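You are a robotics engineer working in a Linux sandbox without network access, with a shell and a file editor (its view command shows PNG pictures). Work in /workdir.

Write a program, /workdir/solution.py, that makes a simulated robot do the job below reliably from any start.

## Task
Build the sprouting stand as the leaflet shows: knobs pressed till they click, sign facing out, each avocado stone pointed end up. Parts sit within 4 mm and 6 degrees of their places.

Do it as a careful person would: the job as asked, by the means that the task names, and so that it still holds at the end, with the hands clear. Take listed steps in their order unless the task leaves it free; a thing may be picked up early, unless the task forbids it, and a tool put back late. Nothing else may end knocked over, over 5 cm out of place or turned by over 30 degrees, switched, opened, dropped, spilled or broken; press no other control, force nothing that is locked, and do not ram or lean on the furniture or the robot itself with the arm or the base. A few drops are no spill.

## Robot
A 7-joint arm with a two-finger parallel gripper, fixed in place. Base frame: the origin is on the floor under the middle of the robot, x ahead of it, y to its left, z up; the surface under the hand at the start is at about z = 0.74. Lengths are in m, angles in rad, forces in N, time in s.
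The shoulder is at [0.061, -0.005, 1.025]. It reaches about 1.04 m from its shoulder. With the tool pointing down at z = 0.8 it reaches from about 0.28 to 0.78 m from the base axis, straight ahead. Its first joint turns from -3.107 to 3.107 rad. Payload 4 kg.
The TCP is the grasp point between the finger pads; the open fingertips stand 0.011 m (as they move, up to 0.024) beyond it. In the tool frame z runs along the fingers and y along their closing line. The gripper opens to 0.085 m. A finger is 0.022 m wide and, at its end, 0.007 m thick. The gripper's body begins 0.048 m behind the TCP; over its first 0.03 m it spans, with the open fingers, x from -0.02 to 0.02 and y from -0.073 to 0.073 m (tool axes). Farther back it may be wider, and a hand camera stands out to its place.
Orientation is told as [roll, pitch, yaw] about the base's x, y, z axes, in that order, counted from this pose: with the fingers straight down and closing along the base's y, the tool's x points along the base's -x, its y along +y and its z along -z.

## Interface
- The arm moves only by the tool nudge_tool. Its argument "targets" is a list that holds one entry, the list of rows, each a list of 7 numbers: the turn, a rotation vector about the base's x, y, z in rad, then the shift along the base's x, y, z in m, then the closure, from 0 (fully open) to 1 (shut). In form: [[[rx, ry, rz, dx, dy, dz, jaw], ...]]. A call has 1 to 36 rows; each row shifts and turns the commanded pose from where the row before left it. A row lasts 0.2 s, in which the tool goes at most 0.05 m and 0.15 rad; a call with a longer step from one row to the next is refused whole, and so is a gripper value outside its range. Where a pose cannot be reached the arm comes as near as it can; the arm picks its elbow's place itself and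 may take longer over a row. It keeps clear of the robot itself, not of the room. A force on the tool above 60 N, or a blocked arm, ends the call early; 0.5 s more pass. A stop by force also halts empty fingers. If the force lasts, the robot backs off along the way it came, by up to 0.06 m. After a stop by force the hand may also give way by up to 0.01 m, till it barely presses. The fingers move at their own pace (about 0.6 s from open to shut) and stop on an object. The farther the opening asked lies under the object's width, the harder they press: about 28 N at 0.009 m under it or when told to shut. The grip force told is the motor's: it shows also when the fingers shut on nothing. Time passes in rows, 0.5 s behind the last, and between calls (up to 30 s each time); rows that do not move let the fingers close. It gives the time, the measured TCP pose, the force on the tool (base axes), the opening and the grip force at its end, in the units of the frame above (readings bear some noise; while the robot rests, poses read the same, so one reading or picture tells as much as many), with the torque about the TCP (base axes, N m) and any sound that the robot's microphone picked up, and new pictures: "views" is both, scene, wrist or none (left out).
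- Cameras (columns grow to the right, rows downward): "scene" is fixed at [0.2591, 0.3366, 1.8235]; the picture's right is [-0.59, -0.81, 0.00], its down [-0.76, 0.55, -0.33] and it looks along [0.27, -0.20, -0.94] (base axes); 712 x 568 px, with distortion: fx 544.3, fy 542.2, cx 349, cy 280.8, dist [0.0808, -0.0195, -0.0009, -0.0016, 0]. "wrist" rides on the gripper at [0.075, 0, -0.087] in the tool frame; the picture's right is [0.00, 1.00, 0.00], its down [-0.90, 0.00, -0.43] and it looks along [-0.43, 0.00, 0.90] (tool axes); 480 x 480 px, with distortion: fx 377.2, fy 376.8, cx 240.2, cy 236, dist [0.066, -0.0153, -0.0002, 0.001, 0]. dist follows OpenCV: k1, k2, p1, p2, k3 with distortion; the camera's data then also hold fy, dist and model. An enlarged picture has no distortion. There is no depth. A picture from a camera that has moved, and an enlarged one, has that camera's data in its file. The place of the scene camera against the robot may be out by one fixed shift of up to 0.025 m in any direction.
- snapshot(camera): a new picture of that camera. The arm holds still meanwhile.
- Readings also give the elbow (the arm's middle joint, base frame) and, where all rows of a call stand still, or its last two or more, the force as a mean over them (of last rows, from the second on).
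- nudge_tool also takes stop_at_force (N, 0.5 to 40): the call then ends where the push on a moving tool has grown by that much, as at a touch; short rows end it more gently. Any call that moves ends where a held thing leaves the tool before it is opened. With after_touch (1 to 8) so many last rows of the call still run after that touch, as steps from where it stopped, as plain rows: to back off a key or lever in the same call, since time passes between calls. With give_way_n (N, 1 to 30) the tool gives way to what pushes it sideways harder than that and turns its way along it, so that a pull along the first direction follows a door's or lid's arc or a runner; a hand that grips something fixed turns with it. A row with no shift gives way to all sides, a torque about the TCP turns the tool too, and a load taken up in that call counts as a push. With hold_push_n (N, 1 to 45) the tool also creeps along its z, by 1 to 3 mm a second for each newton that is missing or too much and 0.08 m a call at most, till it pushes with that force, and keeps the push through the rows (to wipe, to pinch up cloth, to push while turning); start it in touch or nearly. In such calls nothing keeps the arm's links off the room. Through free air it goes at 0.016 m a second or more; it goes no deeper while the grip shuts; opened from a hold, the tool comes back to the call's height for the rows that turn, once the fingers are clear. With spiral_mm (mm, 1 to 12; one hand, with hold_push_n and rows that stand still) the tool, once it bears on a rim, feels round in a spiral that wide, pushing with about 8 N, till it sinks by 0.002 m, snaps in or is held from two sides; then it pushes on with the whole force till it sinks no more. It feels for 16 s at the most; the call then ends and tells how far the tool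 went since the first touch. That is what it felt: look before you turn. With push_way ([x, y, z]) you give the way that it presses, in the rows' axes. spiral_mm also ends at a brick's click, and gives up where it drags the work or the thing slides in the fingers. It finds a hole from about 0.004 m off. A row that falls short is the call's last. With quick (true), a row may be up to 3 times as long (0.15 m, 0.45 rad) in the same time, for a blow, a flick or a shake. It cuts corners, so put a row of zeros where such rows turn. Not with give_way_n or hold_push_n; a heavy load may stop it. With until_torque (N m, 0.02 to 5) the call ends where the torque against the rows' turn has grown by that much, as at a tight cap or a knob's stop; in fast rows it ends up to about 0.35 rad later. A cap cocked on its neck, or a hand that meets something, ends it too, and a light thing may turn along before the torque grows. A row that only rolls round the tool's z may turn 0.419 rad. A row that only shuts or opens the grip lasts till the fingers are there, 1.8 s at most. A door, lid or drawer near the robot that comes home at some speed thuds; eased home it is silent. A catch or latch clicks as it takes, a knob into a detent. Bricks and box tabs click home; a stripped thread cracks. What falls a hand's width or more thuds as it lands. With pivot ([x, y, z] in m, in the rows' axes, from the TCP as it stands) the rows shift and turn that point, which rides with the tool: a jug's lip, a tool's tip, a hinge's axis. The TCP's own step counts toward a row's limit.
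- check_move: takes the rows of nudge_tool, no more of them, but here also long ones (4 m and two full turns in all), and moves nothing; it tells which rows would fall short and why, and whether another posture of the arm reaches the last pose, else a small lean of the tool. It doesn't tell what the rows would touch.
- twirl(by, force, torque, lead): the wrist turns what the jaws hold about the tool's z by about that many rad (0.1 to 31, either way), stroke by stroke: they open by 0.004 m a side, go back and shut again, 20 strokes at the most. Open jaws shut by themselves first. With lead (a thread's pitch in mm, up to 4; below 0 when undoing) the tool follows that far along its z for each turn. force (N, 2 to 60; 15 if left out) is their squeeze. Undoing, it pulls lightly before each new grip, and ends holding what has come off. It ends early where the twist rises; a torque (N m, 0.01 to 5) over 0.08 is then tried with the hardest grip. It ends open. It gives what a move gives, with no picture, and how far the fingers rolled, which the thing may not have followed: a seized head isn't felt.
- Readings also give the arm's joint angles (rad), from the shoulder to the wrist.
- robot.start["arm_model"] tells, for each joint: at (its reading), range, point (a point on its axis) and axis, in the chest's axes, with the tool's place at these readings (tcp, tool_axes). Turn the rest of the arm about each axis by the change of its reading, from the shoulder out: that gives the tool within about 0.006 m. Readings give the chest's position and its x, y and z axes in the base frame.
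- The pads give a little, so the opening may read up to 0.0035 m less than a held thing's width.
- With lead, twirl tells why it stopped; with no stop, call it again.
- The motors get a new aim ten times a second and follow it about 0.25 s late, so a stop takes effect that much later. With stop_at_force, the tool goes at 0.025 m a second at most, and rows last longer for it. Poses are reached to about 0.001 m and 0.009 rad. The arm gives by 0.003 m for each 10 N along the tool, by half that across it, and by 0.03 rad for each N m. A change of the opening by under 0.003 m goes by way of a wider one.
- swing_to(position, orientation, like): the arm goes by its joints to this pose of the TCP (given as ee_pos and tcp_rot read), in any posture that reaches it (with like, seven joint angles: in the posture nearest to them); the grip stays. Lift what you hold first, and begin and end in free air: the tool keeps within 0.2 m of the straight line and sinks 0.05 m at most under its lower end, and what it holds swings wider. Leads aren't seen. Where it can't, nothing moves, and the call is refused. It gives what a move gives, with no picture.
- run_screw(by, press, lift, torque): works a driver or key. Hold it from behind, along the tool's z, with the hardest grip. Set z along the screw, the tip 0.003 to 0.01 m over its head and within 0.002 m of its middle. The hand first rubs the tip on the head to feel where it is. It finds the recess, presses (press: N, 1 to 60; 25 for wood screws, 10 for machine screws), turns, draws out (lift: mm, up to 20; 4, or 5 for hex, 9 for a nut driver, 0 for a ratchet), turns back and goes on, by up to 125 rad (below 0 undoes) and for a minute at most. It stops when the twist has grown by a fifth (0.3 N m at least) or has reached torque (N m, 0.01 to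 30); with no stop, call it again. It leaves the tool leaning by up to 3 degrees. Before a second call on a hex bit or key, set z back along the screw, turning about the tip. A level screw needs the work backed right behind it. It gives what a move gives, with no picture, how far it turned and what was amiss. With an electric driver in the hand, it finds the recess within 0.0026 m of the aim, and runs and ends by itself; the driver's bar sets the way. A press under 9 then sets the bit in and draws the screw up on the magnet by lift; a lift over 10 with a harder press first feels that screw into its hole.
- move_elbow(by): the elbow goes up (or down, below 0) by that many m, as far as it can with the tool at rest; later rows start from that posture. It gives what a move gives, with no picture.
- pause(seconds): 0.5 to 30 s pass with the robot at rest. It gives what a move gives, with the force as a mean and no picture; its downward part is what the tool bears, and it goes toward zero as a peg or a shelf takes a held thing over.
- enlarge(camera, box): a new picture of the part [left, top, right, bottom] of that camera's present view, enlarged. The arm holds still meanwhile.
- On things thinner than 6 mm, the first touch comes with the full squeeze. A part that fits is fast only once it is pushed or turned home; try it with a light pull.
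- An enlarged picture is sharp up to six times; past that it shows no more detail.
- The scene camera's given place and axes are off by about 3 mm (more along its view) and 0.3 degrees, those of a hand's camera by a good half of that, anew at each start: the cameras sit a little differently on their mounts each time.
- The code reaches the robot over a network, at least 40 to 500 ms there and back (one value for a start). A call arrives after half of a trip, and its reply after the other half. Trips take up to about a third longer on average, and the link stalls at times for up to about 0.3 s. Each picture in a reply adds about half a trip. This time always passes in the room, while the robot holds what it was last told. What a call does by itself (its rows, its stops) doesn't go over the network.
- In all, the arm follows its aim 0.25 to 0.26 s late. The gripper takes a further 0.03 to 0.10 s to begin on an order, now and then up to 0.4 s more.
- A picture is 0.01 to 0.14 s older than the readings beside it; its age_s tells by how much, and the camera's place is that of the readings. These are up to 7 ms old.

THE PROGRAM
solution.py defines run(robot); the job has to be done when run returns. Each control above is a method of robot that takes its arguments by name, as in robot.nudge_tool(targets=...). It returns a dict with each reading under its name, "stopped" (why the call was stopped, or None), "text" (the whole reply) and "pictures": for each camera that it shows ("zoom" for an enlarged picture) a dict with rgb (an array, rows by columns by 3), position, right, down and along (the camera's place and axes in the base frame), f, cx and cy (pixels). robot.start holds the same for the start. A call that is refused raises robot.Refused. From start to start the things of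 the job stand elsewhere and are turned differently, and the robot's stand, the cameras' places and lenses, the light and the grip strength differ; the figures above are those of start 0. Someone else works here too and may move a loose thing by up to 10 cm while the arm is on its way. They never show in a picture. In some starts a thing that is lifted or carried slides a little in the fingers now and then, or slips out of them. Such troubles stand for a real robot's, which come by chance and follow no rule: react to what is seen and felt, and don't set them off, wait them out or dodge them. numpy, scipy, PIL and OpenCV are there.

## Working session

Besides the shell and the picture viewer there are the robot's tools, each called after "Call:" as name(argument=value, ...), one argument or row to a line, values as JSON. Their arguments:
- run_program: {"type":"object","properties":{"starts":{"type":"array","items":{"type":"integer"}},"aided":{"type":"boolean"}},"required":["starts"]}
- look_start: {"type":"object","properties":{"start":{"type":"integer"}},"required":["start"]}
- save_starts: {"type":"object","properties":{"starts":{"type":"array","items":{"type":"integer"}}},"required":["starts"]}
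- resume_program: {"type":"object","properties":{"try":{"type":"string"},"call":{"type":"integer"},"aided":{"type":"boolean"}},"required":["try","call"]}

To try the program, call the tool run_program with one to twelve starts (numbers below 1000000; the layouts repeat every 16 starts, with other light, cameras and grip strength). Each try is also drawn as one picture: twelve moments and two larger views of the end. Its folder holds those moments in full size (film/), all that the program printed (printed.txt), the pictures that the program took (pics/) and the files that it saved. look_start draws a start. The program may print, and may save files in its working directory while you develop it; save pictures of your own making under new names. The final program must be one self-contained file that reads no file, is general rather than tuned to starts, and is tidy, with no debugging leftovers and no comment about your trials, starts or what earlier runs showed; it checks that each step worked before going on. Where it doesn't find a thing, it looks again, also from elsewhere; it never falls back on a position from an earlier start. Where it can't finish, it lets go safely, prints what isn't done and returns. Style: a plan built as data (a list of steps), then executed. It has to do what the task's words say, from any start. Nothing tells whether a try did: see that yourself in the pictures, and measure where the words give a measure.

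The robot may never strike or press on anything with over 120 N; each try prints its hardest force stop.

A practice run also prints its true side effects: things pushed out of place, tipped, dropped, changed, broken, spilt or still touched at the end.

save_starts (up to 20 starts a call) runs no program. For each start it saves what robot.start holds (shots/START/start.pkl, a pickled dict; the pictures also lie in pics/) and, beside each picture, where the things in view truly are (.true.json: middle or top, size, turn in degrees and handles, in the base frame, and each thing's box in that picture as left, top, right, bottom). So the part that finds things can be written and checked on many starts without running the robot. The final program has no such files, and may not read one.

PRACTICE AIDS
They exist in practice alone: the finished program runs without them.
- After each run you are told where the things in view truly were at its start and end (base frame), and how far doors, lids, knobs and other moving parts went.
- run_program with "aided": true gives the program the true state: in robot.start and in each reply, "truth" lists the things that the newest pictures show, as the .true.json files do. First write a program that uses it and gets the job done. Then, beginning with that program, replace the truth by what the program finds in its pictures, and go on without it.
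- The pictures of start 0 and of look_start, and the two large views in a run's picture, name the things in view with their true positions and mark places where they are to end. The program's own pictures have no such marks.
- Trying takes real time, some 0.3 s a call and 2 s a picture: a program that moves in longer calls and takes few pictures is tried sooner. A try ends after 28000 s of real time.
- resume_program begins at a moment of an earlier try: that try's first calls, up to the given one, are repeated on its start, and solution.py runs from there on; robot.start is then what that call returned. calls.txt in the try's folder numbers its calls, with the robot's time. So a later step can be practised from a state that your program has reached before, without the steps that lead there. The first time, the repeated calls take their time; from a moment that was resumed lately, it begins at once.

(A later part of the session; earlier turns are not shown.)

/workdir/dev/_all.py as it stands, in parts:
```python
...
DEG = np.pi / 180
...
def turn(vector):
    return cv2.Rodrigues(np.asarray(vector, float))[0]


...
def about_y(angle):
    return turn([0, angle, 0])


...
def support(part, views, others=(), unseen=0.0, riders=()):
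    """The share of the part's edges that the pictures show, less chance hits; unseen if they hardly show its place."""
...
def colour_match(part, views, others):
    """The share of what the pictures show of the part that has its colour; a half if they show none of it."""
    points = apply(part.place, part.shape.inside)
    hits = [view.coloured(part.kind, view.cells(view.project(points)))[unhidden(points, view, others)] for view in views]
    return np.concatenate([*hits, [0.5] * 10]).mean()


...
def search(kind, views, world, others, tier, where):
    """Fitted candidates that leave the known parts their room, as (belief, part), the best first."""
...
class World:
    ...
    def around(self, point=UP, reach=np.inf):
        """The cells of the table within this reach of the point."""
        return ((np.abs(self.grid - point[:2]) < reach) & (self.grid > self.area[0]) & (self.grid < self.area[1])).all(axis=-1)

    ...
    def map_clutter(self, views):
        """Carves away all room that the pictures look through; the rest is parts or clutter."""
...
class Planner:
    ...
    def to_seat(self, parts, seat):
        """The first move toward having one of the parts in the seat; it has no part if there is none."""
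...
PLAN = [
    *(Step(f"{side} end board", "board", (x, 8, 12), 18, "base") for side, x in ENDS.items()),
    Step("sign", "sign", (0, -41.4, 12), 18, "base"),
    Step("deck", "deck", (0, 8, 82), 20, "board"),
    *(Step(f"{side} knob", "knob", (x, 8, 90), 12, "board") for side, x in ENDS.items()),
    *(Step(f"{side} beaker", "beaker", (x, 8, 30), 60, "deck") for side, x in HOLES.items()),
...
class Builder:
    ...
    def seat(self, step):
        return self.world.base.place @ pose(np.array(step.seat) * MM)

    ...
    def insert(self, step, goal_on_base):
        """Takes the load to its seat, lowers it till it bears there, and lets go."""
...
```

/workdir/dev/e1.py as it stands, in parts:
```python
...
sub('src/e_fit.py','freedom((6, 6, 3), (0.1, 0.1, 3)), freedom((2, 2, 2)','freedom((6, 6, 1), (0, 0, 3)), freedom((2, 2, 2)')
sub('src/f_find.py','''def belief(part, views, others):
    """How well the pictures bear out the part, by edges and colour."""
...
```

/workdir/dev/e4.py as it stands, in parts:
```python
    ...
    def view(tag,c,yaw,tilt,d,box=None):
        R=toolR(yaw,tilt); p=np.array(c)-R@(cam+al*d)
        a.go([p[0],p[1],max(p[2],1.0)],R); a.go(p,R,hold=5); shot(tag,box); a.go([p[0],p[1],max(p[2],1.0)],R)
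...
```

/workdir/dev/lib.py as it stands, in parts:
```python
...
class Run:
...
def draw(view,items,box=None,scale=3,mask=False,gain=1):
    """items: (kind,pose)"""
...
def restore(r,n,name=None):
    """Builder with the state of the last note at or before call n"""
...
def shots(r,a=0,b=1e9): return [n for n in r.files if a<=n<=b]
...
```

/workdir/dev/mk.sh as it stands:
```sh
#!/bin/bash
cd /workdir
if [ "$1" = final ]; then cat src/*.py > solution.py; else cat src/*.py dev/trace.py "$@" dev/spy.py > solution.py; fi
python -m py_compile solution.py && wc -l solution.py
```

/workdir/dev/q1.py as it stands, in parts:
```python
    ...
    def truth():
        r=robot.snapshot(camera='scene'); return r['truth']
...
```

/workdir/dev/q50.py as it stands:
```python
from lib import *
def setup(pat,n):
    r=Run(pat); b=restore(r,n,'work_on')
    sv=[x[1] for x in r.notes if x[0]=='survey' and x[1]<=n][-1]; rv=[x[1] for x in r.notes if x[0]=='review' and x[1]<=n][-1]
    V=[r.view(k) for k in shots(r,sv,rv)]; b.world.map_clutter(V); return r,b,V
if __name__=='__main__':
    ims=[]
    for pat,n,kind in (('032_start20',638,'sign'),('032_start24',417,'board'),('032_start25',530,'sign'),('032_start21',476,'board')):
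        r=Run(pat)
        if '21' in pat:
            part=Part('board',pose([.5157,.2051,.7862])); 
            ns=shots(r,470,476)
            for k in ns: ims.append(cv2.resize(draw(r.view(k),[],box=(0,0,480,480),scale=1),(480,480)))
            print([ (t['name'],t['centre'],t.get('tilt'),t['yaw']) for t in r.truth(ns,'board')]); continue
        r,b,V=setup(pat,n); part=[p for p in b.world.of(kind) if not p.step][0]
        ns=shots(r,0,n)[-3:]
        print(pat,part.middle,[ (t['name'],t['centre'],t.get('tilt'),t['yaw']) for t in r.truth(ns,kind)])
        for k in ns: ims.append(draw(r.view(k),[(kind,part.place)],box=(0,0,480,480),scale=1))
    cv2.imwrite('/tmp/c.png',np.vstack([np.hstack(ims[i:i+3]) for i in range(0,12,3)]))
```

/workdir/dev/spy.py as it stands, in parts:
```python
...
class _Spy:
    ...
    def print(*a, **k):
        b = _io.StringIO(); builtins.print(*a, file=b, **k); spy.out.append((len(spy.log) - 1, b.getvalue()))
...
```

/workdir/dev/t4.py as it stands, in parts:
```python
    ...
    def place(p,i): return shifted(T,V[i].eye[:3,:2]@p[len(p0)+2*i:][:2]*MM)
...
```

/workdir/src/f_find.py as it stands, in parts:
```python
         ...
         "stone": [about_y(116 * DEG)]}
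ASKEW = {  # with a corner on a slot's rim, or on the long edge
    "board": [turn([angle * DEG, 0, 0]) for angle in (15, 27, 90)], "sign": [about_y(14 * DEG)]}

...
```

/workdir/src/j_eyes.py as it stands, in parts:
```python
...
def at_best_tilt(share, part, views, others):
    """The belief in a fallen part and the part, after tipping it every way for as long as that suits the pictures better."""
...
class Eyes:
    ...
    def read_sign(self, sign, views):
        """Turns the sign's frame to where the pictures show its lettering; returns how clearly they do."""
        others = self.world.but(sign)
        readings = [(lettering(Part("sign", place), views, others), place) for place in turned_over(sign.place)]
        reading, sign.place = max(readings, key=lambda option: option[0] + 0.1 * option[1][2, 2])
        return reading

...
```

Call:
run_program(
  starts=[206,207,402,407,408,410,414,415],
  aided=true,
)

```text
start 206: the program ran to its end; ended at 467 s after 239 calls; force stops 0; side effects: none; picture: runs/041_start206/film.png
truly, at the start (base frame, m): slotted oak base middle [0.55, 0.225, 0.755], turned -90.0 degrees; end board middle [0.554, 0.568, 0.79], turned -3.0 degrees; end board middle [0.604, 0.565, 0.79], turned -3.0 degrees; chalk sign middle [0.502, 0.571, 0.774], turned -93.0 degrees; holed deck middle [0.682, 0.226, 0.758], turned -92.0 degrees; clear beaker middle [0.775, -0.091, 0.786], turned -104.0 degrees; sprouting collar middle [0.397, 0.219, 0.75], turned -79.0 degrees; avocado stone middle [0.423, 0.408, 0.763], turned -17.0 degrees; clear beaker middle [0.409, 0.07, 0.786], turned 137.0 degrees; sprouting collar middle [0.729, 0.025, 0.75], turned -57.0 degrees; avocado stone middle [0.57, 0.426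, 0.767], turned -101.0 degrees; clear beaker middle [0.394, -0.03, 0.786], turned -113.0 degrees; sprouting collar middle [0.584, -0.036, 0.75], turned 15.0 degrees; avocado stone middle [0.682, 0.517, 0.763], turned 133.0 degrees; wooden knob middle [0.405, 0.336, 0.75], turned -126.0 degrees; wooden knob middle [0.691, -0.135, 0.75], turned -93.0 degrees
truly, at the end (base frame, m): slotted oak base middle [0.55, 0.225, 0.755], turned -90.0 degrees; end board middle [0.558, 0.105, 0.797], turned 90.0 degrees; end board middle [0.557, 0.345, 0.797], turned 90.0 degrees; chalk sign middle [0.509, 0.225, 0.781], turned -90.0 degrees; holed deck middle [0.682, 0.226, 0.758], turned -92.0 degrees; clear beaker middle [0.775, -0.091, 0.786], turned -104.0 degrees; sprouting collar middle [0.397, 0.219, 0.75], turned -79.0 degrees; avocado stone middle [0.423, 0.408, 0.763], turned -17.0 degrees; clear beaker middle [0.409, 0.07, 0.786], turned 137.0 degrees; sprouting collar middle [0.729, 0.025, 0.75], turned -57.0 degrees; avocado stone middle [0.57, 0.426, 0.767], turned -101.0 degrees; clear beaker middle [0.394, -0.03, 0.786], turned -113.0 degrees; sprouting collar middle [0.584, -0.036, 0.75], turned 15.0 degrees; avocado stone middle [0.682, 0.517, 0.763], turned 133.0 degrees; wooden knob middle [0.405, 0.336, 0.75], turned -126.0 degrees; wooden knob middle [0.691, -0.135, 0.75], turned -93.0 degrees
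The stand is built. 218 MB

start 207: the program ran to its end; ended at 855 s after 375 calls; force stops 0; side effects: none; picture: runs/041_start207/film.png
truly, at the start (base frame, m): slotted oak base middle [0.571, 0.227, 0.755], turned -89.0 degrees; end board middle [0.53, 0.542, 0.79], turned 5.0 degrees; end board middle [0.58, 0.546, 0.79], turned 5.0 degrees; chalk sign middle [0.479, 0.538, 0.774], turned -85.0 degrees; holed deck middle [0.685, 0.225, 0.758], turned -90.0 degrees; clear beaker middle [0.324, -0.037, 0.786], turned 89.0 degrees; sprouting collar middle [0.519, -0.032, 0.75], turned 109.0 degrees; avocado stone middle [0.41, 0.375, 0.763], turned 153.0 degrees; clear beaker middle [0.656, 0.018, 0.786], turned 145.0 degrees; sprouting collar middle [0.408, 0.209, 0.75], turned -174.0 degrees; avocado stone middle [0.637, 0.422, 0.767], turned -82.0 degrees; clear beaker middle [0.668, -0.061, 0.786], turned 179.0 degrees; sprouting collar middle [0.738, -0.074, 0.75], turned -79.0 degrees; avocado stone middle [0.778, 0.561, 0.763], turned -179.0 degrees; wooden knob middle [0.459, 0.081, 0.75], turned -152.0 degrees; wooden knob middle [0.482, 0.166, 0.75], turned 72.0 degrees
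truly, at the end (base frame, m): slotted oak base middle [0.554, 0.177, 0.755], turned -92.0 degrees; end board middle [0.566, 0.297, 0.797], turned 88.0 degrees; chalk sign middle [0.513, 0.179, 0.781], turned -92.0 degrees; holed deck middle [0.685, 0.225, 0.758], turned -90.0 degrees; clear beaker middle [0.324, -0.037, 0.786], turned 89.0 degrees; sprouting collar middle [0.519, -0.032, 0.75], turned 109.0 degrees; avocado stone middle [0.41, 0.375, 0.763], turned 153.0 degrees; clear beaker middle [0.656, 0.018, 0.786], turned 145.0 degrees; sprouting collar middle [0.408, 0.209, 0.75], turned -174.0 degrees; avocado stone middle [0.637, 0.422, 0.767], turned -82.0 degrees; clear beaker middle [0.668, -0.061, 0.786], turned 179.0 degrees; sprouting collar middle [0.738, -0.074, 0.75], turned -79.0 degrees; avocado stone middle [0.778, 0.561, 0.763], turned -179.0 degrees; wooden knob middle [0.459, 0.081, 0.75], turned -152.0 degrees; wooden knob middle [0.482, 0.166, 0.75], turned 72.0 degrees; thumb nut middle [0.46, -0.12, 0.748], turned -90.0 degrees
The stand is built. 251 MB

start 402: the program ran to its end; ended at 693 s after 302 calls; force stops 0; side effects: none; picture: runs/041_start402/film.png
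truly, at the start (base frame, m): slotted oak base middle [0.553, 0.292, 0.755], turned -92.0 degrees; end board middle [0.459, 0.61, 0.79], turned -33.0 degrees; end board middle [0.501, 0.583, 0.79], turned -33.0 degrees; chalk sign middle [0.415, 0.639, 0.774], turned -123.0 degrees; holed deck middle [0.677, 0.287, 0.758], turned -95.0 degrees; clear beaker middle [0.329, 0.155, 0.786], turned 172.0 degrees; sprouting collar middle [0.404, 0.273, 0.75], turned -6.0 degrees; avocado stone middle [0.394, 0.46, 0.763], turned 6.0 degrees; clear beaker middle [0.708, 0.082, 0.786], turned -72.0 degrees; sprouting collar middle [0.604, 0.066, 0.75], turned -13.0 degrees; avocado stone middle [0.57, 0.48, 0.767], turned -90.0 degrees; clear beaker middle [0.437, 0.068, 0.786], turned 130.0 degrees; sprouting collar middle [0.598, -0.029, 0.75], turned 75.0 degrees; avocado stone middle [0.699, 0.597, 0.763], turned -2.0 degrees; wooden knob middle [0.42, 0.394, 0.75], turned -136.0 degrees; wooden knob middle [0.513, 0.07, 0.75], turned -174.0 degrees
truly, at the end (base frame, m): slotted oak base middle [0.553, 0.292, 0.755], turned -92.0 degrees; end board middle [0.565, 0.411, 0.797], turned -91.0 degrees; end board middle [0.557, 0.172, 0.797], turned 88.0 degrees; chalk sign middle [0.512, 0.293, 0.781], turned -93.0 degrees; holed deck middle [0.677, 0.287, 0.758], turned -95.0 degrees; clear beaker middle [0.329, 0.155, 0.786], turned 172.0 degrees; sprouting collar middle [0.404, 0.273, 0.75], turned -6.0 degrees; clear beaker middle [0.708, 0.082, 0.786], turned -72.0 degrees; sprouting collar middle [0.604, 0.066, 0.75], turned -13.0 degrees; clear beaker middle [0.437, 0.068, 0.786], turned 130.0 degrees; sprouting collar middle [0.598, -0.029, 0.75], turned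 75.0 degrees; avocado stone middle [0.713, 0.646, 0.756], turned -18.0 degrees; wooden knob middle [0.42, 0.394, 0.75], turned -136.0 degrees; wooden knob middle [0.513, 0.07, 0.75], turned -174.0 degrees; stone rack middle [0.57, 0.48, 0.746], turned -90.0 degrees; deck rest middle [0.677, 0.287, 0.747], turned -95.0 degrees
The stand is built. 215 MB

start 407: the program ran to its end; ended at 543 s after 241 calls; force stops 0; side effects: none; picture: runs/041_start407/film.png
truly, at the start (base frame, m): slotted oak base middle [0.522, 0.295, 0.755], turned -91.0 degrees; end board middle [0.461, 0.606, 0.79], turned -2.0 degrees; end board middle [0.511, 0.604, 0.79], turned -2.0 degrees; chalk sign middle [0.409, 0.608, 0.774], turned -92.0 degrees; holed deck middle [0.709, 0.354, 0.757], turned -92.0 degrees; clear beaker middle [0.366, 0.349, 0.786], turned 163.0 degrees; sprouting collar middle [0.591, -0.033, 0.75], turned -89.0 degrees; avocado stone middle [0.418, 0.479, 0.767], turned -88.0 degrees; clear beaker middle [0.706, 0.05, 0.786], turned -98.0 degrees; sprouting collar middle [0.58, 0.076, 0.75], turned -40.0 degrees; avocado stone middle [0.484, 0.481, 0.767], turned -88.0 degrees; clear beaker middle [0.843, -0.02, 0.786], turned 35.0 degrees; sprouting collar middle [0.462, 0.068, 0.75], turned 4.0 degrees; avocado stone middle [0.656, 0.623, 0.763], turned -50.0 degrees; wooden knob middle [0.42, 0.149, 0.75], turned -6.0 degrees; wooden knob middle [0.376, 0.087, 0.75], turned -94.0 degrees
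truly, at the end (base frame, m): slotted oak base middle [0.522, 0.295, 0.755], turned -91.0 degrees; end board middle [0.527, 0.175, 0.797], turned 89.0 degrees; chalk sign middle [0.481, 0.296, 0.781], turned -92.0 degrees; holed deck middle [0.709, 0.354, 0.757], turned -92.0 degrees; clear beaker middle [0.366, 0.349, 0.786], turned 163.0 degrees; sprouting collar middle [0.591, -0.033, 0.75], turned -89.0 degrees; avocado stone middle [0.418, 0.479, 0.767], turned -88.0 degrees; clear beaker middle [0.706, 0.05, 0.786], turned -98.0 degrees; sprouting collar middle [0.58, 0.076, 0.75], turned -40.0 degrees; clear beaker middle [0.843, -0.02, 0.786], turned 35.0 degrees; sprouting collar middle [0.462, 0.068, 0.75], turned 4.0 degrees; wooden knob middle [0.42, 0.149, 0.75], turned -6.0 degrees; wooden knob middle [0.376, 0.087, 0.75], turned -94.0 degrees; stone rack middle [0.484, 0.481, 0.746], turned -88.0 degrees; deck rest middle [0.685, 0.275, 0.747], turned -90.0 degrees; slotted parts rest middle [0.459, 0.606, 0.748], turned -92.0 degrees
The stand is built. 215 MB

start 408: the program ran to its end; ended at 633 s after 303 calls; force stops 0; side effects: none; picture: runs/041_start408/film.png
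truly, at the start (base frame, m): slotted oak base middle [0.56, 0.287, 0.755], turned -91.0 degrees; end board middle [0.472, 0.62, 0.79], turned 13.0 degrees; end board middle [0.521, 0.631, 0.79], turned 13.0 degrees; chalk sign middle [0.421, 0.608, 0.774], turned -77.0 degrees; holed deck middle [0.714, 0.239, 0.752], turned -98.0 degrees; clear beaker middle [0.533, 0.053, 0.786], turned -179.0 degrees; sprouting collar middle [0.461, 0.0, 0.75], turned 108.0 degrees; avocado stone middle [0.484, 0.486, 0.767], turned -94.0 degrees; clear beaker middle [0.632, 0.024, 0.786], turned 115.0 degrees; sprouting collar middle [0.658, -0.062, 0.75], turned 28.0 degrees; avocado stone middle [0.55, 0.481, 0.767], turned -94.0 degrees; clear beaker middle [0.459, 0.109, 0.786], turned 0.0 degrees; sprouting collar middle [0.76, -0.079, 0.75], turned 32.0 degrees; avocado stone middle [0.632, 0.59, 0.763], turned -49.0 degrees; wooden knob middle [0.447, 0.281, 0.75], turned -70.0 degrees; wooden knob middle [0.47, 0.164, 0.75], turned -163.0 degrees
truly, at the end (base frame, m): slotted oak base middle [0.56, 0.287, 0.755], turned -91.0 degrees; end board middle [0.57, 0.407, 0.797], turned 89.0 degrees; end board middle [0.566, 0.167, 0.797], turned 89.0 degrees; chalk sign middle [0.519, 0.288, 0.781], turned -91.0 degrees; holed deck middle [0.714, 0.239, 0.752], turned -98.0 degrees; sprouting collar middle [0.461, 0.0, 0.75], turned 108.0 degrees; avocado stone middle [0.484, 0.486, 0.767], turned -94.0 degrees; clear beaker middle [0.632, 0.024, 0.786], turned 115.0 degrees; sprouting collar middle [0.658, -0.062, 0.75], turned 28.0 degrees; avocado stone middle [0.55, 0.481, 0.767], turned -94.0 degrees; clear beaker middle [0.459, 0.109, 0.786], turned 0.0 degrees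; sprouting collar middle [0.76, -0.079, 0.75], turned 32.0 degrees; avocado stone middle [0.632, 0.59, 0.763], turned -49.0 degrees; wooden knob middle [0.447, 0.281, 0.75], turned -70.0 degrees; deck rest middle [0.685, 0.279, 0.747], turned -89.0 degrees; thumb nut middle [0.46, -0.07, 0.748], turned -90.0 degrees
The stand is built. 212 MB

start 410: the program ran to its end; ended at 555 s after 262 calls; force stops 0; side effects: none; picture: runs/041_start410/film.png
truly, at the start (base frame, m): slotted oak base middle [0.542, 0.239, 0.755], turned -90.0 degrees; end board middle [0.469, 0.579, 0.79], turned -3.0 degrees; end board middle [0.519, 0.576, 0.79], turned -3.0 degrees; chalk sign middle [0.417, 0.582, 0.774], turned -93.0 degrees; holed deck middle [0.674, 0.235, 0.758], turned 90.0 degrees; clear beaker middle [0.723, 0.037, 0.786], turned 55.0 degrees; sprouting collar middle [0.835, -0.052, 0.75], turned 112.0 degrees; avocado stone middle [0.388, 0.42, 0.763], turned 159.0 degrees; clear beaker middle [0.591, -0.097, 0.786], turned -32.0 degrees; sprouting collar middle [0.404, 0.171, 0.75], turned -71.0 degrees; avocado stone middle [0.57, 0.43, 0.767], turned -90.0 degrees; clear beaker middle [0.569, 0.0, 0.786], turned -31.0 degrees; sprouting collar middle [0.701, -0.075, 0.75], turned 72.0 degrees; avocado stone middle [0.723, 0.491, 0.763], turned 160.0 degrees; wooden knob middle [0.445, 0.311, 0.75], turned 87.0 degrees; wooden knob middle [0.398, -0.013, 0.75], turned -127.0 degrees
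truly, at the end (base frame, m): slotted oak base middle [0.542, 0.239, 0.755], turned -90.0 degrees; end board middle [0.549, 0.359, 0.797], turned 90.0 degrees; end board middle [0.55, 0.119, 0.797], turned -90.0 degrees; chalk sign middle [0.501, 0.239, 0.781], turned -90.0 degrees; holed deck middle [0.674, 0.235, 0.758], turned 90.0 degrees; clear beaker middle [0.723, 0.037, 0.786], turned 55.0 degrees; sprouting collar middle [0.835, -0.052, 0.75], turned 112.0 degrees; avocado stone middle [0.388, 0.42, 0.763], turned 159.0 degrees; clear beaker middle [0.591, -0.097, 0.786], turned -32.0 degrees; sprouting collar middle [0.404, 0.171, 0.75], turned -71.0 degrees; avocado stone middle [0.57, 0.43, 0.767], turned -90.0 degrees; sprouting collar middle [0.701, -0.075, 0.75], turned 72.0 degrees; avocado stone middle [0.723, 0.491, 0.763], turned 160.0 degrees; wooden knob middle [0.445, 0.311, 0.75], turned 87.0 degrees; wooden knob middle [0.398, -0.013, 0.75], turned -127.0 degrees; deck rest middle [0.696, 0.216, 0.747], turned -85.0 degrees
The stand is built. 217 MB

start 414: the program ran to its end; ended at 880 s after 398 calls; force stops 0; side effects: none; picture: runs/041_start414/film.png
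truly, at the start (base frame, m): slotted oak base middle [0.55, 0.225, 0.755], turned -90.0 degrees; end board middle [0.554, 0.568, 0.79], turned -3.0 degrees; end board middle [0.604, 0.565, 0.79], turned -3.0 degrees; chalk sign middle [0.502, 0.571, 0.774], turned -93.0 degrees; holed deck middle [0.682, 0.226, 0.758], turned -92.0 degrees; clear beaker middle [0.775, -0.091, 0.786], turned -104.0 degrees; sprouting collar middle [0.397, 0.219, 0.75], turned -79.0 degrees; avocado stone middle [0.423, 0.408, 0.763], turned -17.0 degrees; clear beaker middle [0.409, 0.07, 0.786], turned 137.0 degrees; sprouting collar middle [0.729, 0.025, 0.75], turned -57.0 degrees; avocado stone middle [0.57, 0.426, 0.767], turned -101.0 degrees; clear beaker middle [0.394, -0.03, 0.786], turned -113.0 degrees; sprouting collar middle [0.584, -0.036, 0.75], turned 15.0 degrees; avocado stone middle [0.682, 0.517, 0.763], turned 133.0 degrees; wooden knob middle [0.405, 0.336, 0.75], turned -126.0 degrees; wooden knob middle [0.691, -0.135, 0.75], turned -93.0 degrees
truly, at the end (base frame, m): slotted oak base middle [0.55, 0.225, 0.755], turned -90.0 degrees; end board middle [0.558, 0.346, 0.797], turned 90.0 degrees; end board middle [0.558, 0.105, 0.797], turned -90.0 degrees; chalk sign middle [0.509, 0.225, 0.781], turned -90.0 degrees; holed deck middle [0.682, 0.226, 0.758], turned -92.0 degrees; clear beaker middle [0.775, -0.091, 0.786], turned -104.0 degrees; sprouting collar middle [0.397, 0.219, 0.75], turned -79.0 degrees; avocado stone middle [0.423, 0.408, 0.763], turned -17.0 degrees; clear beaker middle [0.409, 0.07, 0.786], turned 137.0 degrees; sprouting collar middle [0.729, 0.025, 0.75], turned -57.0 degrees; avocado stone middle [0.57, 0.426, 0.767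], turned -101.0 degrees; clear beaker middle [0.394, -0.03, 0.786], turned -113.0 degrees; avocado stone middle [0.682, 0.517, 0.763], turned 133.0 degrees; wooden knob middle [0.405, 0.336, 0.75], turned -126.0 degrees; wooden knob middle [0.691, -0.135, 0.75], turned -93.0 degrees; deck rest middle [0.682, 0.226, 0.747], turned -92.0 degrees
The stand is built. 253 MB

start 415: the program ran to its end; ended at 2242 s after 916 calls; force stops 0; side effects: none; picture: runs/041_start415/film.png
truly, at the start (base frame, m): slotted oak base middle [0.571, 0.227, 0.755], turned -89.0 degrees; end board middle [0.53, 0.542, 0.79], turned 5.0 degrees; end board middle [0.58, 0.546, 0.79], turned 5.0 degrees; chalk sign middle [0.478, 0.538, 0.774], turned -85.0 degrees; holed deck middle [0.685, 0.225, 0.758], turned -90.0 degrees; clear beaker middle [0.324, -0.036, 0.786], turned 89.0 degrees; sprouting collar middle [0.519, -0.032, 0.75], turned 109.0 degrees; avocado stone middle [0.41, 0.375, 0.763], turned 153.0 degrees; clear beaker middle [0.656, 0.018, 0.786], turned 145.0 degrees; sprouting collar middle [0.408, 0.209, 0.75], turned -174.0 degrees; avocado stone middle [0.637, 0.422, 0.767], turned -82.0 degrees; clear beaker middle [0.669, -0.061, 0.786], turned 179.0 degrees; sprouting collar middle [0.738, -0.074, 0.75], turned -79.0 degrees; avocado stone middle [0.778, 0.561, 0.763], turned -179.0 degrees; wooden knob middle [0.459, 0.082, 0.75], turned -152.0 degrees; wooden knob middle [0.482, 0.166, 0.75], turned 72.0 degrees
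truly, at the end (base frame, m): slotted oak base middle [0.571, 0.227, 0.755], turned -89.0 degrees; end board middle [0.577, 0.347, 0.797], turned 91.0 degrees; end board middle [0.582, 0.107, 0.797], turned 91.0 degrees; chalk sign middle [0.526, 0.461, 0.78], turned 4.0 degrees; holed deck middle [0.685, 0.225, 0.758], turned -90.0 degrees; clear beaker middle [0.324, -0.036, 0.786], turned 89.0 degrees; sprouting collar middle [0.519, -0.032, 0.75], turned 109.0 degrees; avocado stone middle [0.41, 0.375, 0.763], turned 153.0 degrees; clear beaker middle [0.656, 0.018, 0.786], turned 145.0 degrees; sprouting collar middle [0.408, 0.209, 0.75], turned -174.0 degrees; avocado stone middle [0.637, 0.422, 0.767], turned -82.0 degrees; clear beaker middle [0.669, -0.061, 0.786], turned 179.0 degrees; sprouting collar middle [0.738, -0.074, 0.75], turned -79.0 degrees; avocado stone middle [0.778, 0.561, 0.763], turned -179.0 degrees; wooden knob middle [0.459, 0.082, 0.75], turned -152.0 degrees; wooden knob middle [0.482, 0.166, 0.75], turned 72.0 degrees
Not done: sign 275 MB
```

```bash
cd /workdir; dev/mk.sh final; for d in runs/036_start*; do echo == $d; cat $d/printed.txt | tail -1; grep -E "^\[[0-9]+\] ([a-z ]+: |Giving|Traceback|set_down|press)" $d/out.txt | cut -c1-150; done
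```

```text
2026 solution.py
== runs/036_start*cat: 'runs/036_start*/printed.txt': No such file or directory
grep: runs/036_start*/out.txt: No such file or directory
```

```bash
cd /workdir; for d in runs/041_start*; do echo == $d; grep -E "^\[[0-9]+\] ([a-z ]+: |Giving|Traceback|set_down|press)" $d/out.txt | cut -c1-130 | head -24; done; grep -vE "support|search|relocate" runs/041_start415/out.txt | grep -E "sign" | cut -c1-190 | sed -n 1,45p
```

```text
== runs/041_start206
[69] left end board: the part left the fingers
[170] sign: the part left the fingers
== runs/041_start207
[106] left end board: the part left the fingers
[171] set_down [387.5 441.  744.6]
[219] sign: the part left the fingers
[317] set_down [553.2 527.7 758.7]
== runs/041_start402
[93] right end board: the part left the fingers
[163] sign: found no way to take hold of it
[212] sign: the part left the fingers
[259] set_down [345.1 360.5 741.7]
== runs/041_start407
[88] right end board: the part left the fingers
[154] sign: the part left the fingers
[207] set_down [269.9 634.5 741.9]
== runs/041_start408
[59] left end board: the part left the fingers
[148] sign: the part left the fingers
[193] set_down [320.1 540.5 741.6]
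[231] set_down [320.1 540.5 741.6]
== runs/041_start410
[84] right end board: the part left the fingers
[138] set_down [317.5 271.  744.8]
[191] sign: the part left the fingers
== runs/041_start414
[86] right end board: the part left the fingers
[135] set_down [325. 505. 745.]
[172] sign: the part left the fingers
[275] sign: the sign is not where it was
[326] sign: the fingers did not get hold of the sign
== runs/041_start415
[61] left end board: the part left the fingers
[151] sign: the part left the fingers
[270] sign: a sign is nowhere to be seen
[380] sign: a sign is nowhere to be seen
[505] sign: a sign is nowhere to be seen
[612] sign: found no way to take hold of it
[659] sign: the fingers did not get hold of the sign
[793] sign: a sign is nowhere to be seen
[914] sign: a sign is nowhere to be seen
[914] Giving up: too many attempts
[42] examine sign(478.2,538.1,773.5 y-85.4 t0.0) True
[49]   read_sign sign(479.0,538.6,773.5 y-85.6 t0.0) [v46 v49] -> 0.87  0.0s
[140] work_on sign
[140] pick_up Move(0.0 sign(478.1,537.6,773.5 y-85.2 t0.0) w80 lean0)
[149] insert sign [  0.  -41.4  12. ]
[151] sign: the part left the fingers
[179] examine sign(527.9,466.0,791.0 y-87.3 t4.0) False
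[191] examine sign(530.6,225.7,795.9 y-89.0 t0.6) False
[200] examine sign(645.8,162.6,771.4 y90.4 t157.0) False
[236] examine sign(536.8,455.9,781.7 y-175.4 t89.5) False
[247] examine sign(530.4,467.0,788.2 y-93.4 t0.5) False
[258] examine sign(532.8,-332.6,765.0 y-149.5 t6.8) False
[270] work_on sign
[270] sign: a sign is nowhere to be seen
[297] examine sign(662.9,-363.5,791.6 y-76.0 t10.3) False
[305] examine sign(527.4,467.8,783.1 y-87.7 t1.4) False
[315] examine sign(668.1,-415.2,773.5 y98.9 t0.0) False
[315] examine sign(528.1,465.5,796.7 y-86.8 t5.0) False
[350] examine sign(530.9,224.8,795.2 y-89.3 t0.4) False
[360] examine sign(478.3,538.5,775.4 y-85.4 t1.4) False
[370] examine sign(530.5,466.7,786.1 y-93.0 t0.4) False
[380] work_on sign
[380] sign: a sign is nowhere to be seen
[408] examine sign(527.8,465.4,792.2 y93.3 t4.4) False
[417] examine sign(484.4,-356.7,791.5 y-31.7 t89.4) False
[429] examine sign(530.7,225.1,795.8 y-89.0 t0.4) False
[441] examine sign(672.1,-416.4,783.1 y105.5 t5.4) False
[474] examine sign(526.3,466.9,770.7 y-87.0 t1.3) False
[485] examine sign(663.0,-412.7,765.9 y106.8 t5.3) False
[497] examine sign(524.3,466.6,773.5 y95.8 t0.0) False
[505] work_on sign
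[505] sign: a sign is nowhere to be seen
[533] examine sign(526.6,468.3,770.2 y92.9 t2.1) False
[541] examine sign(528.0,465.5,790.5 y-86.8 t4.4) False
[550] examine sign(484.6,-367.5,779.7 y140.3 t94.1) False
[562] examine sign(949.7,-200.0,786.0 y85.9 t7.3) False
[585] examine sign(531.2,225.6,795.2 y-89.0 t1.0) False
[595] examine sign(660.4,-403.0,756.2 y-63.1 t6.7) False
[605] examine sign(954.8,-171.5,779.6 y-89.6 t4.8) False
[612]   read_sign sign(953.0,-203.4,786.7 y81.7 t15.0) [v608 v610 v612] -> 0.87 sign(953.0,-203.4,786.7 y-98.3 t15.0) 0.1s
[612] work_on sign
[612] sign: found no way to take hold of it
[639] examine sign(528.2,465.8,791.1 y93.0 t4.0) False
[648]   read_sign sign(526.6,466.0,791.2 y92.8 t1.0) [v642 v645 v648] -> 0.82 sign(526.6,466.0,791.2 y-87.2 t1.0) 0.1s
[648] work_on sign
```

View /workdir/runs/041_start415/film.png

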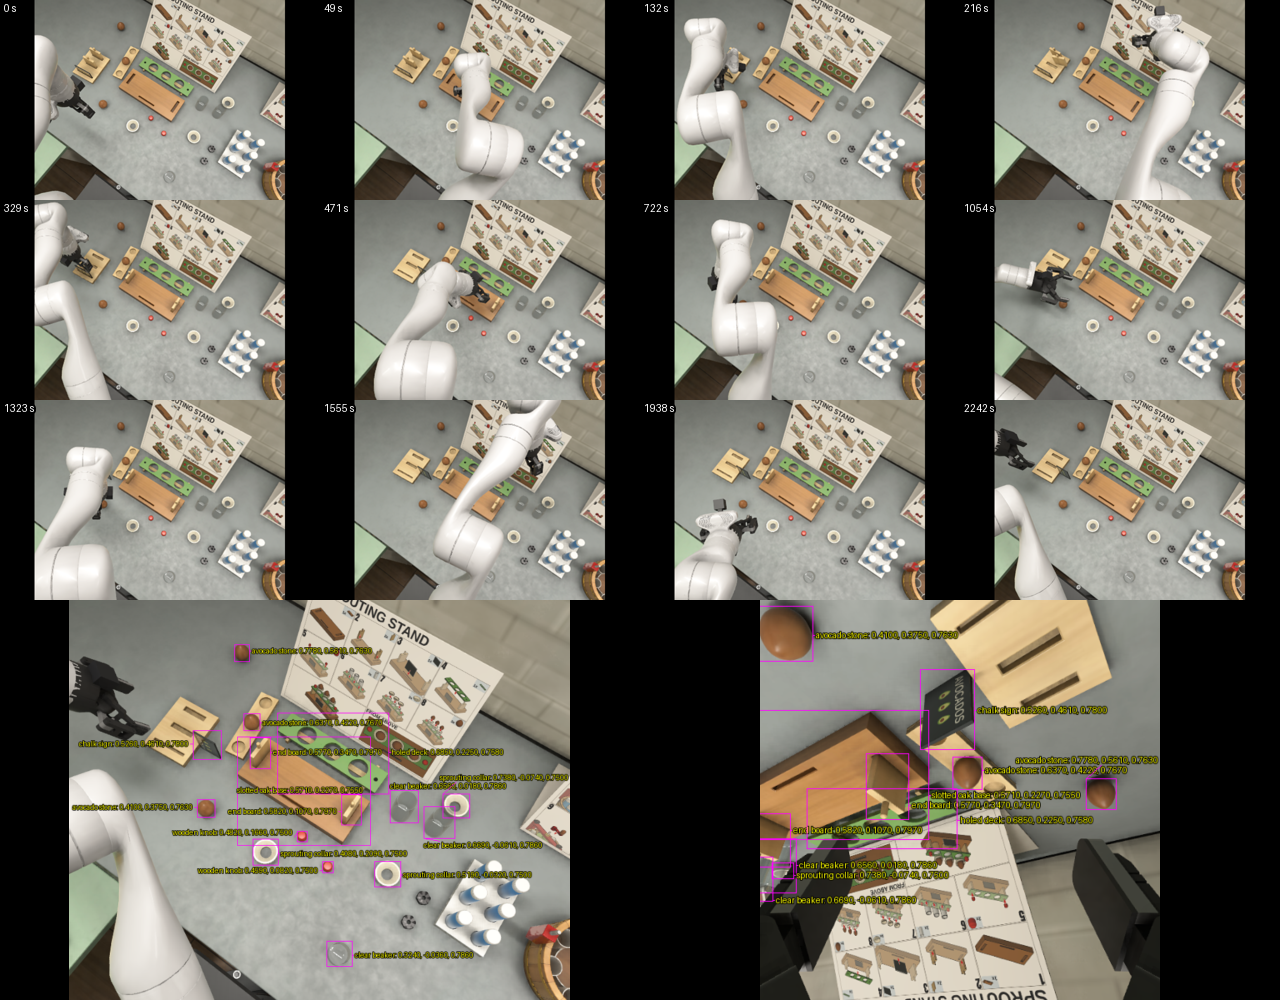

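```bash
cd /workdir/dev; export OMP_NUM_THREADS=1 OPENBLAS_NUM_THREADS=1; sed -n '/^\[179\]/,/^\[200\]/p' ../runs/041_start415/out.txt | grep -v support | cut -c1-170 | head -14; cat > r10.py <<'E'
from q50 import *
r=Run('041_start415'); ims=[]
for n in (179,639):
    b=restore(r,n,'examine'); w=b.world
    ns=shots(r,n+1)[:3]; V=[r.view(k) for k in ns]
    print([(t['centre'],t.get('tilt'),t['yaw']) for t in r.truth(ns,'sign')])
    res=search('sign',V,w,w.parts,2,w.around(np.array([.528,.466,.79]),.035))
    s,p=res[0]; print(ns,s,p.middle*1e3,support(p,V,w.parts),[support(p,[v],w.parts) for v in V],colour_match(p,V,w.parts))
    s,p=at_best_tilt(s-.04,p,V,w.parts); print(s,p.middle*1e3,p.place[:3,:3])
    ims+=[draw(v,[('sign',p.place)],scale=3) for v in V]
cv2.imwrite('/tmp/c.png',np.vstack([np.hstack([cv2.resize(x,(480,480)) for x in ims[i:i+3]]) for i in range(0,len(ims),3)]))
E
rm -f /tmp/c.png; timeout 300 python r10.py
```

```text
[179] review [v159 v161 v163..]
[179]   relocate base(571.5,226.6,754.5 y-89.1 t0.0) [v159 v161 v163..] -> True base(571.6,227.0,754.5 y-88.7 t0.0) 0.5s
[179] find_all [v159 v161 v163..] # False [board(577.5,346.8,796.5 y-89.1 t0.0) board(577.5,346.8,805.5 y-89.1 t0.0) board(577.5,346.8,814.5 y-89.1 t0.0)..]
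[179]    search sign 0 0.20@502,-341,774t0 0.18@526,467,774t0 0.14@533,426,774t0 0.13@524,-331,774t0 0.12@548,-333,774t0 1.6s
[179]    search sign 1 0.30@528,466,791t4 0.24@528,445,771t2 0.22@529,444,792t6 0.22@539,-331,767t5 0.21@526,460,792t17 3.4s
[179]    search sign 2 0.27@646,163,771t157 0.27@533,467,768t166 0.26@484,-368,780t93 0.26@514,-339,774t94 0.26@645,190,775t21 9.7s
[179] examine sign(527.9,466.0,791.0 y-87.3 t4.0) False
[191]    search sign 0 0.22@527,445,774t0 0.16@534,452,774t0 0.15@552,436,774t0 0.13@558,459,774t0 0.13@524,464,774t0 1.2s
[191]    search sign 1 0.29@526,466,769t0 0.25@527,445,769t2 0.24@555,460,755t91 0.23@551,460,757t95 0.23@527,441,792t13 2.6s
[191]    search sign 2 0.24@539,460,765t109 0.21@561,460,749t84 0.20@550,448,787t89 0.19@531,446,779t35 0.19@531,445,798t164 4.7s
[191] examine sign(530.6,225.7,795.9 y-89.0 t0.6) False
[([0.527, 0.455, 0.78], 90, -177.0)]
[183, 186, 191] 0.2358901204381239 [538.94 459.55 764.71] 0.2358901204381239 [np.float64(0.24684237540224305), np.float64(0.21741418791028033), np.float64(0.2285392183660917)] 0.5421052631578948
0.1958901204381239 [538.94 459.55 764.71] [[-1.   -0.01 -0.08]
 [-0.08  0.33  0.94]
 [ 0.02  0.94 -0.33]]
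[([0.527, 0.455, 0.78], 90, -177.0)]
[642, 645, 648] 0.2603615423257343 [515.8  455.68 781.95] 0.26313134596749743 [np.float64(0.2772045121940492), np.float64(0.27976714927354585), np.float64(0.21727823195395293)] 0.49473684210526314
0.22036154232573427 [515.8  455.68 781.95] [[-0.27 -0.96 -0.06]
 [ 0.01 -0.06  1.  ]
 [-0.96  0.27  0.02]]
```

View /tmp/c.png

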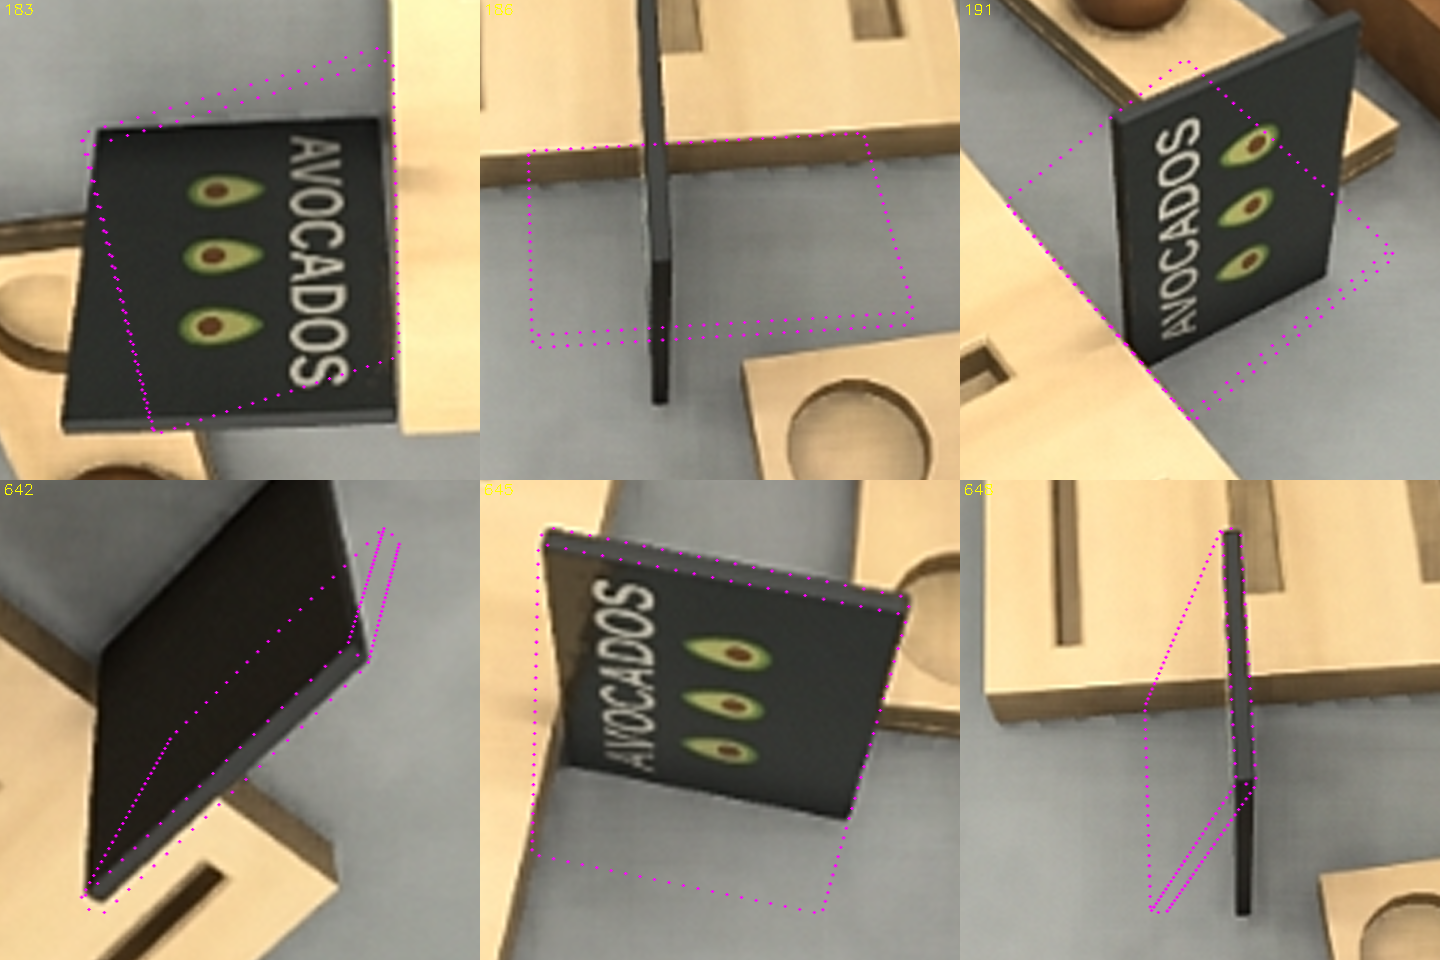

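```bash
cd /workdir; export OMP_NUM_THREADS=1 OPENBLAS_NUM_THREADS=1; python - <<'E'
import sys; sys.path.insert(0,'dev'); from sub import sub
sub('src/f_find.py','''ASKEW = {  # with a corner on a slot's rim, or on the long edge
    "board": [turn([angle * DEG, 0, 0]) for angle in (15, 27, 90)], "sign": [about_y(14 * DEG)]}''','''ASKEW = {  # with a corner on a slot's rim, or on the side edge
    "board": [turn([angle * DEG, 0, 0]) for angle in (15, 27, 90)], "sign": [about_y(angle * DEG) for angle in (14, 90)]}''')
E
cd dev; cat > r11.py <<'E'
from q50 import *
r=Run('041_start415')
b=restore(r,179,'examine'); w=b.world
SV=[r.view(k) for k in shots(r,159,179)]; w.map_clutter(SV)
print([(round(s,2),(p.middle*1e3).round()) for s,p in search('sign',SV,w,w.parts,1,w.around(np.array([.528,.466,.79]),.1))[:3]])
V=[r.view(k) for k in shots(r,180)[:3]]
s,p=search('sign',V,w,w.parts,1,w.around(np.array([.528,.466,.79]),.035))[0]; print(s,p.middle*1e3)
w.parts.append(p); print(b.eyes.read_sign(p,V),p.place); w.map_clutter(SV)
m=b.planner.to_seat([p],b.seat(PLAN[2])); print(m.cost,m.grip,m.goal)
E
timeout 300 python r11.py; grep -vE "^\[[0-9]+\]    support" ../runs/041_start402/out.txt | awk -F'[][]' '$2>=116 && $2<=200' | grep -E "sign" | cut -c1-170; echo;  grep -vE "^\[[0-9]+\]    support" ../runs/041_start414/out.txt | awk -F'[][]' '$2>=172' | grep -E "sign" | cut -c1-170 | head -50; grep -vE "^\[[0-9]+\]    support" ../runs/041_start415/out.txt | awk -F'[][]' '$2>=605 && $2<=612' | cut -c1-170
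```

```text
[(np.float64(0.48), array([526., 456., 781.])), (np.float64(0.32), array([528., 466., 791.])), (np.float64(0.31), array([526., 468., 770.]))]
0.4263150847064799 [526.83 455.45 779.31]
0.9247433098115085 [[-0.01  1.   -0.04  0.53]
 [ 0.01  0.04  1.    0.43]
 [ 1.    0.01 -0.01  0.78]
 [ 0.    0.    0.    1.  ]]
14.689636445825169 Grip(width=58, heights=(27.5, 30.5), turn=0.0, tip=90, roll=0.0, x=26, y=0.0, shoulder=-inf, cost=0.0) [[-1.   -0.   -0.    0.53]
 [ 0.   -0.   -1.    0.57]
 [ 0.   -1.    0.    0.76]
 [ 0.    0.    0.    1.  ]]
[163] work_on sign
[163] sign: found no way to take hold of it
[191]    search sign 0 0.44@416,639,774t0 0.29@408,626,774t0 0.12@537,-279,774t0 0.09@556,-279,774t0 0.09@478,-330,774t0 1.3s
[191] examine sign(415.9,638.6,773.7 y57.4 t0.0) False
[200]    search sign 0 0.49@416,639,774t0 0.19@405,650,774t0 0.15@402,623,774t0 0.14@425,658,774t0 0.12@401,644,774t0 1.0s
[200]    search sign 1 0.44@415,639,769t7 0.31@421,628,783t5 0.29@419,637,777t16 0.27@416,627,778t15 0.25@390,637,758t88 2.2s
[200]    search sign 2 0.31@413,641,765t18 0.30@415,639,780t7 0.25@409,655,764t88 0.23@406,651,768t17 0.23@413,626,779t93 4.4s
[200]   read_sign sign(415.3,638.7,773.7 y56.7 t0.9) [v194 v196 v200] -> 0.70 sign(415.3,638.7,773.7 y-123.3 t0.9) 0.1s
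[200] work_on sign
[200] pick_up Move(1.0 sign(415.3,638.7,773.7 y-123.3 t0.9) w4 lean10)

[172] sign: the part left the fingers
[200]    search sign 0 0.21@554,-305,774t0 0.17@572,-327,774t0 0.16@556,-331,774t0 0.16@521,-329,774t0 0.15@498,546,774t0 1.4s
[200]    search sign 1 0.28@553,-293,788t7 0.26@556,-294,783t4 0.26@558,-294,778t7 0.23@506,571,763t6 0.23@523,-328,785t6 2.9s
[200]    search sign 2 0.28@517,-335,772t88 0.25@487,-358,779t88 0.25@497,-351,767t19 0.25@479,-366,783t162 0.24@558,-327,779t90 7.4s
[200] examine sign(508.3,226.0,796.9 y-89.9 t0.4) False
[212]    search sign 0  0.0s
[212]    search sign 1  0.0s
[212]    search sign 2  0.2s
[212] examine sign(517.1,-335.2,772.2 y118.4 t87.5) False
[223]    search sign 0  0.0s
[223]    search sign 1  0.1s
[223]    search sign 2 0.13@492,-368,764t159 0.10@484,-371,777t88 0.10@525,-335,762t34 0.06@510,-345,772t160 0.06@490,-365,766t145 0.8s
[223] examine sign(553.4,-292.7,787.7 y-91.1 t6.6) False
[234]    search sign 0  0.0s
[234]    search sign 1 0.12@569,-326,766t4 0.11@556,-314,775t2 0.10@556,-322,738t88 0.09@545,-321,777t11 0.09@565,-326,755t86 0.7s
[234]    search sign 2 0.16@566,-314,780t88 0.16@529,-327,776t92 0.16@552,-325,765t144 0.15@577,-319,759t128 0.15@576,-328,764t19 2.4s
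[257]    search sign 0 0.19@591,-322,774t0 0.16@611,-331,774t0 0.14@646,-358,774t0 0.14@631,-347,774t0 0.13@559,-318,774t0 1.2s
[257]    search sign 1 0.21@612,-332,772t9 0.19@594,-326,766t4 0.17@559,-294,777t8 0.17@623,-336,788t11 0.16@593,-323,769t6 2.9s
[257]    search sign 2 0.20@508,-353,767t160 0.19@622,-344,771t160 0.19@513,-344,763t143 0.18@622,-340,767t15 0.18@618,-332,788t95 6.4s
[257] examine sign(501.1,570.3,776.0 y-93.2 t1.3) False
[267]    search sign 0 0.18@499,576,774t0 0.14@502,556,774t0 0.12@526,560,774t0 0.11@508,603,774t0 0.11@531,580,774t0 0.9s
[267]    search sign 1 0.35@524,571,770t86 0.34@503,571,780t3 0.34@523,582,758t91 0.25@507,582,772t91 0.21@506,577,779t14 1.9s
[267]    search sign 2 0.38@515,571,764t39 0.36@527,571,760t103 0.36@499,571,777t143 0.36@508,571,773t161 0.34@511,570,770t13 3.6s
[267]   read_sign sign(514.6,571.1,764.2 y90.5 t39.4) [v260 v263 v267] -> 0.78 sign(514.6,571.1,764.2 y-89.5 t39.4) 0.1s
[267] work_on sign
[267] pick_up Move(11.1 sign(514.6,571.1,764.2 y-89.5 t39.4) w80 lean86)
[271]   relocate sign(514.6,571.1,764.2 y-89.5 t39.4) [v271] [] -> False  0.1s
[273]   relocate sign(514.6,571.1,764.2 y-89.5 t39.4) [v273] [] -> False  0.1s
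[275]   relocate sign(514.6,571.1,764.2 y-89.5 t39.4) [v275] [] -> False  0.1s
[275] sign: the sign is not where it was
[304]    search sign 0 0.13@479,-375,774t0 0.13@548,-297,774t0 0.12@502,570,774t0 0.09@498,546,774t0 0.08@475,-396,774t0 1.1s
[304]    search sign 1 0.30@506,571,762t5 0.21@555,-292,783t2 0.20@553,-294,790t17 0.19@552,-297,788t3 0.16@558,-289,772t3 2.6s
[304]    search sign 2 0.30@505,571,772t162 0.24@552,-294,790t89 0.21@480,-379,782t18 0.21@480,-400,769t162 0.19@492,-371,764t34 7.1s
[304] examine sign(506.1,570.5,762.2 y-92.6 t5.4) False
[314]    search sign 0 0.19@504,573,774t0 0.12@535,577,774t0 0.11@527,561,774t0 0.11@527,579,774t0 0.10@508,600,774t0 1.0s
[314]    search sign 1 0.29@506,588,775t16 0.28@500,571,782t1 0.28@525,570,770t91 0.24@496,572,768t89 0.22@508,582,771t91 1.8s
[314]    search sign 2 0.41@524,570,762t72 0.38@516,571,764t37 0.37@497,571,778t147 0.31@506,571,772t22 0.30@500,571,776t35 3.6s
[314]   read_sign sign(524.4,570.1,762.2 y87.3 t71.6) [v307 v310 v314] -> 0.96 sign(524.4,570.1,762.2 y-92.7 t71.6) 0.1s
[314] work_on sign
[314] pick_up Move(10.1 sign(524.4,570.1,762.2 y-92.7 t71.6) w80 lean92)
[317]   relocate sign(524.4,570.1,762.2 y-92.7 t71.6) [v317] [] -> True sign(524.2,570.2,762.2 y-93.5 t71.6) 0.2s
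[326] sign: the fingers did not get hold of the sign
[354]    search sign 0 0.20@668,-401,774t0 0.16@487,-357,774t0 0.14@656,-418,774t0 0.13@499,555,774t0 0.12@473,-391,774t0 1.1s
[354] examine sign(499.8,571.0,775.1 y-93.4 t1.0) False
[364]    search sign 0 0.28@503,571,774t0 0.23@500,553,774t0 0.09@507,591,774t0 0.08@498,592,774t0 0.7s
[364]    search sign 1 0.38@503,571,772t2 0.37@500,572,778t1 0.30@507,571,775t93 0.22@501,568,776t11 0.19@497,573,781t4 2.0s
[364]    search sign 2 0.33@515,571,758t66 0.33@517,573,780t35 0.33@504,571,779t165 0.26@500,572,771t170 0.26@501,575,794t35 3.5s
[364]   read_sign sign(501.2,571.6,773.9 y-93.6 t0.4) [v357 v360 v364] -> 0.93  0.1s
[364] work_on sign
[364] pick_up Move(0.4 sign(501.2,571.6,773.9 y-93.6 t0.4) w80 lean10)
[605]    search sign 0 0.12@645,-372,774t0 0.06@657,-394,774t0 0.4s
[605]    search sign 1 0.15@647,-375,761t1 0.15@647,-375,773t15 0.14@653,-381,766t1 0.14@652,-373,762t3 0.3s
[605]    search sign 2 0.14@642,-372,761t34 0.12@646,-371,773t19 0.09@645,-374,766t161 0.09@652,-371,781t18 0.08@657,-391,771t19 0.9s
[605] examine sign(954.8,-171.5,779.6 y-89.6 t4.8) False
[612]    search sign 0 0.12@950,-205,774t0 0.07@953,-196,774t0 0.06@943,-206,774t0 0.5s
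[612]    search sign 1 0.36@953,-203,787t15 0.16@949,-168,798t13 0.16@951,-180,793t14 0.15@949,-202,789t5 0.13@952,-164,789t12 1.5s
[612]    search sign 2 0.29@931,-203,780t84 0.26@950,-206,786t86 0.24@952,-207,792t92 0.22@949,-204,779t80 0.22@942,-200,794t79 2.7s
[612]   read_sign sign(953.0,-203.4,786.7 y81.7 t15.0) [v608 v610 v612] -> 0.87 sign(953.0,-203.4,786.7 y-98.3 t15.0) 0.1s
[612] work_on sign
[612] sign: found no way to take hold of it
[612] free_hand 
```

```bash
cd /workdir; dev/mk.sh final; cp solution.py dev/solution_042.py; python -m pyflakes solution.py 2>&1 | head; awk 'length>130' solution.py | wc -l; grep -nE "open\(|pickle|truth|DEV|TODO|start [0-9]" solution.py
```

```text
2026 solution.py
python3.13: No module named pyflakes
0
```

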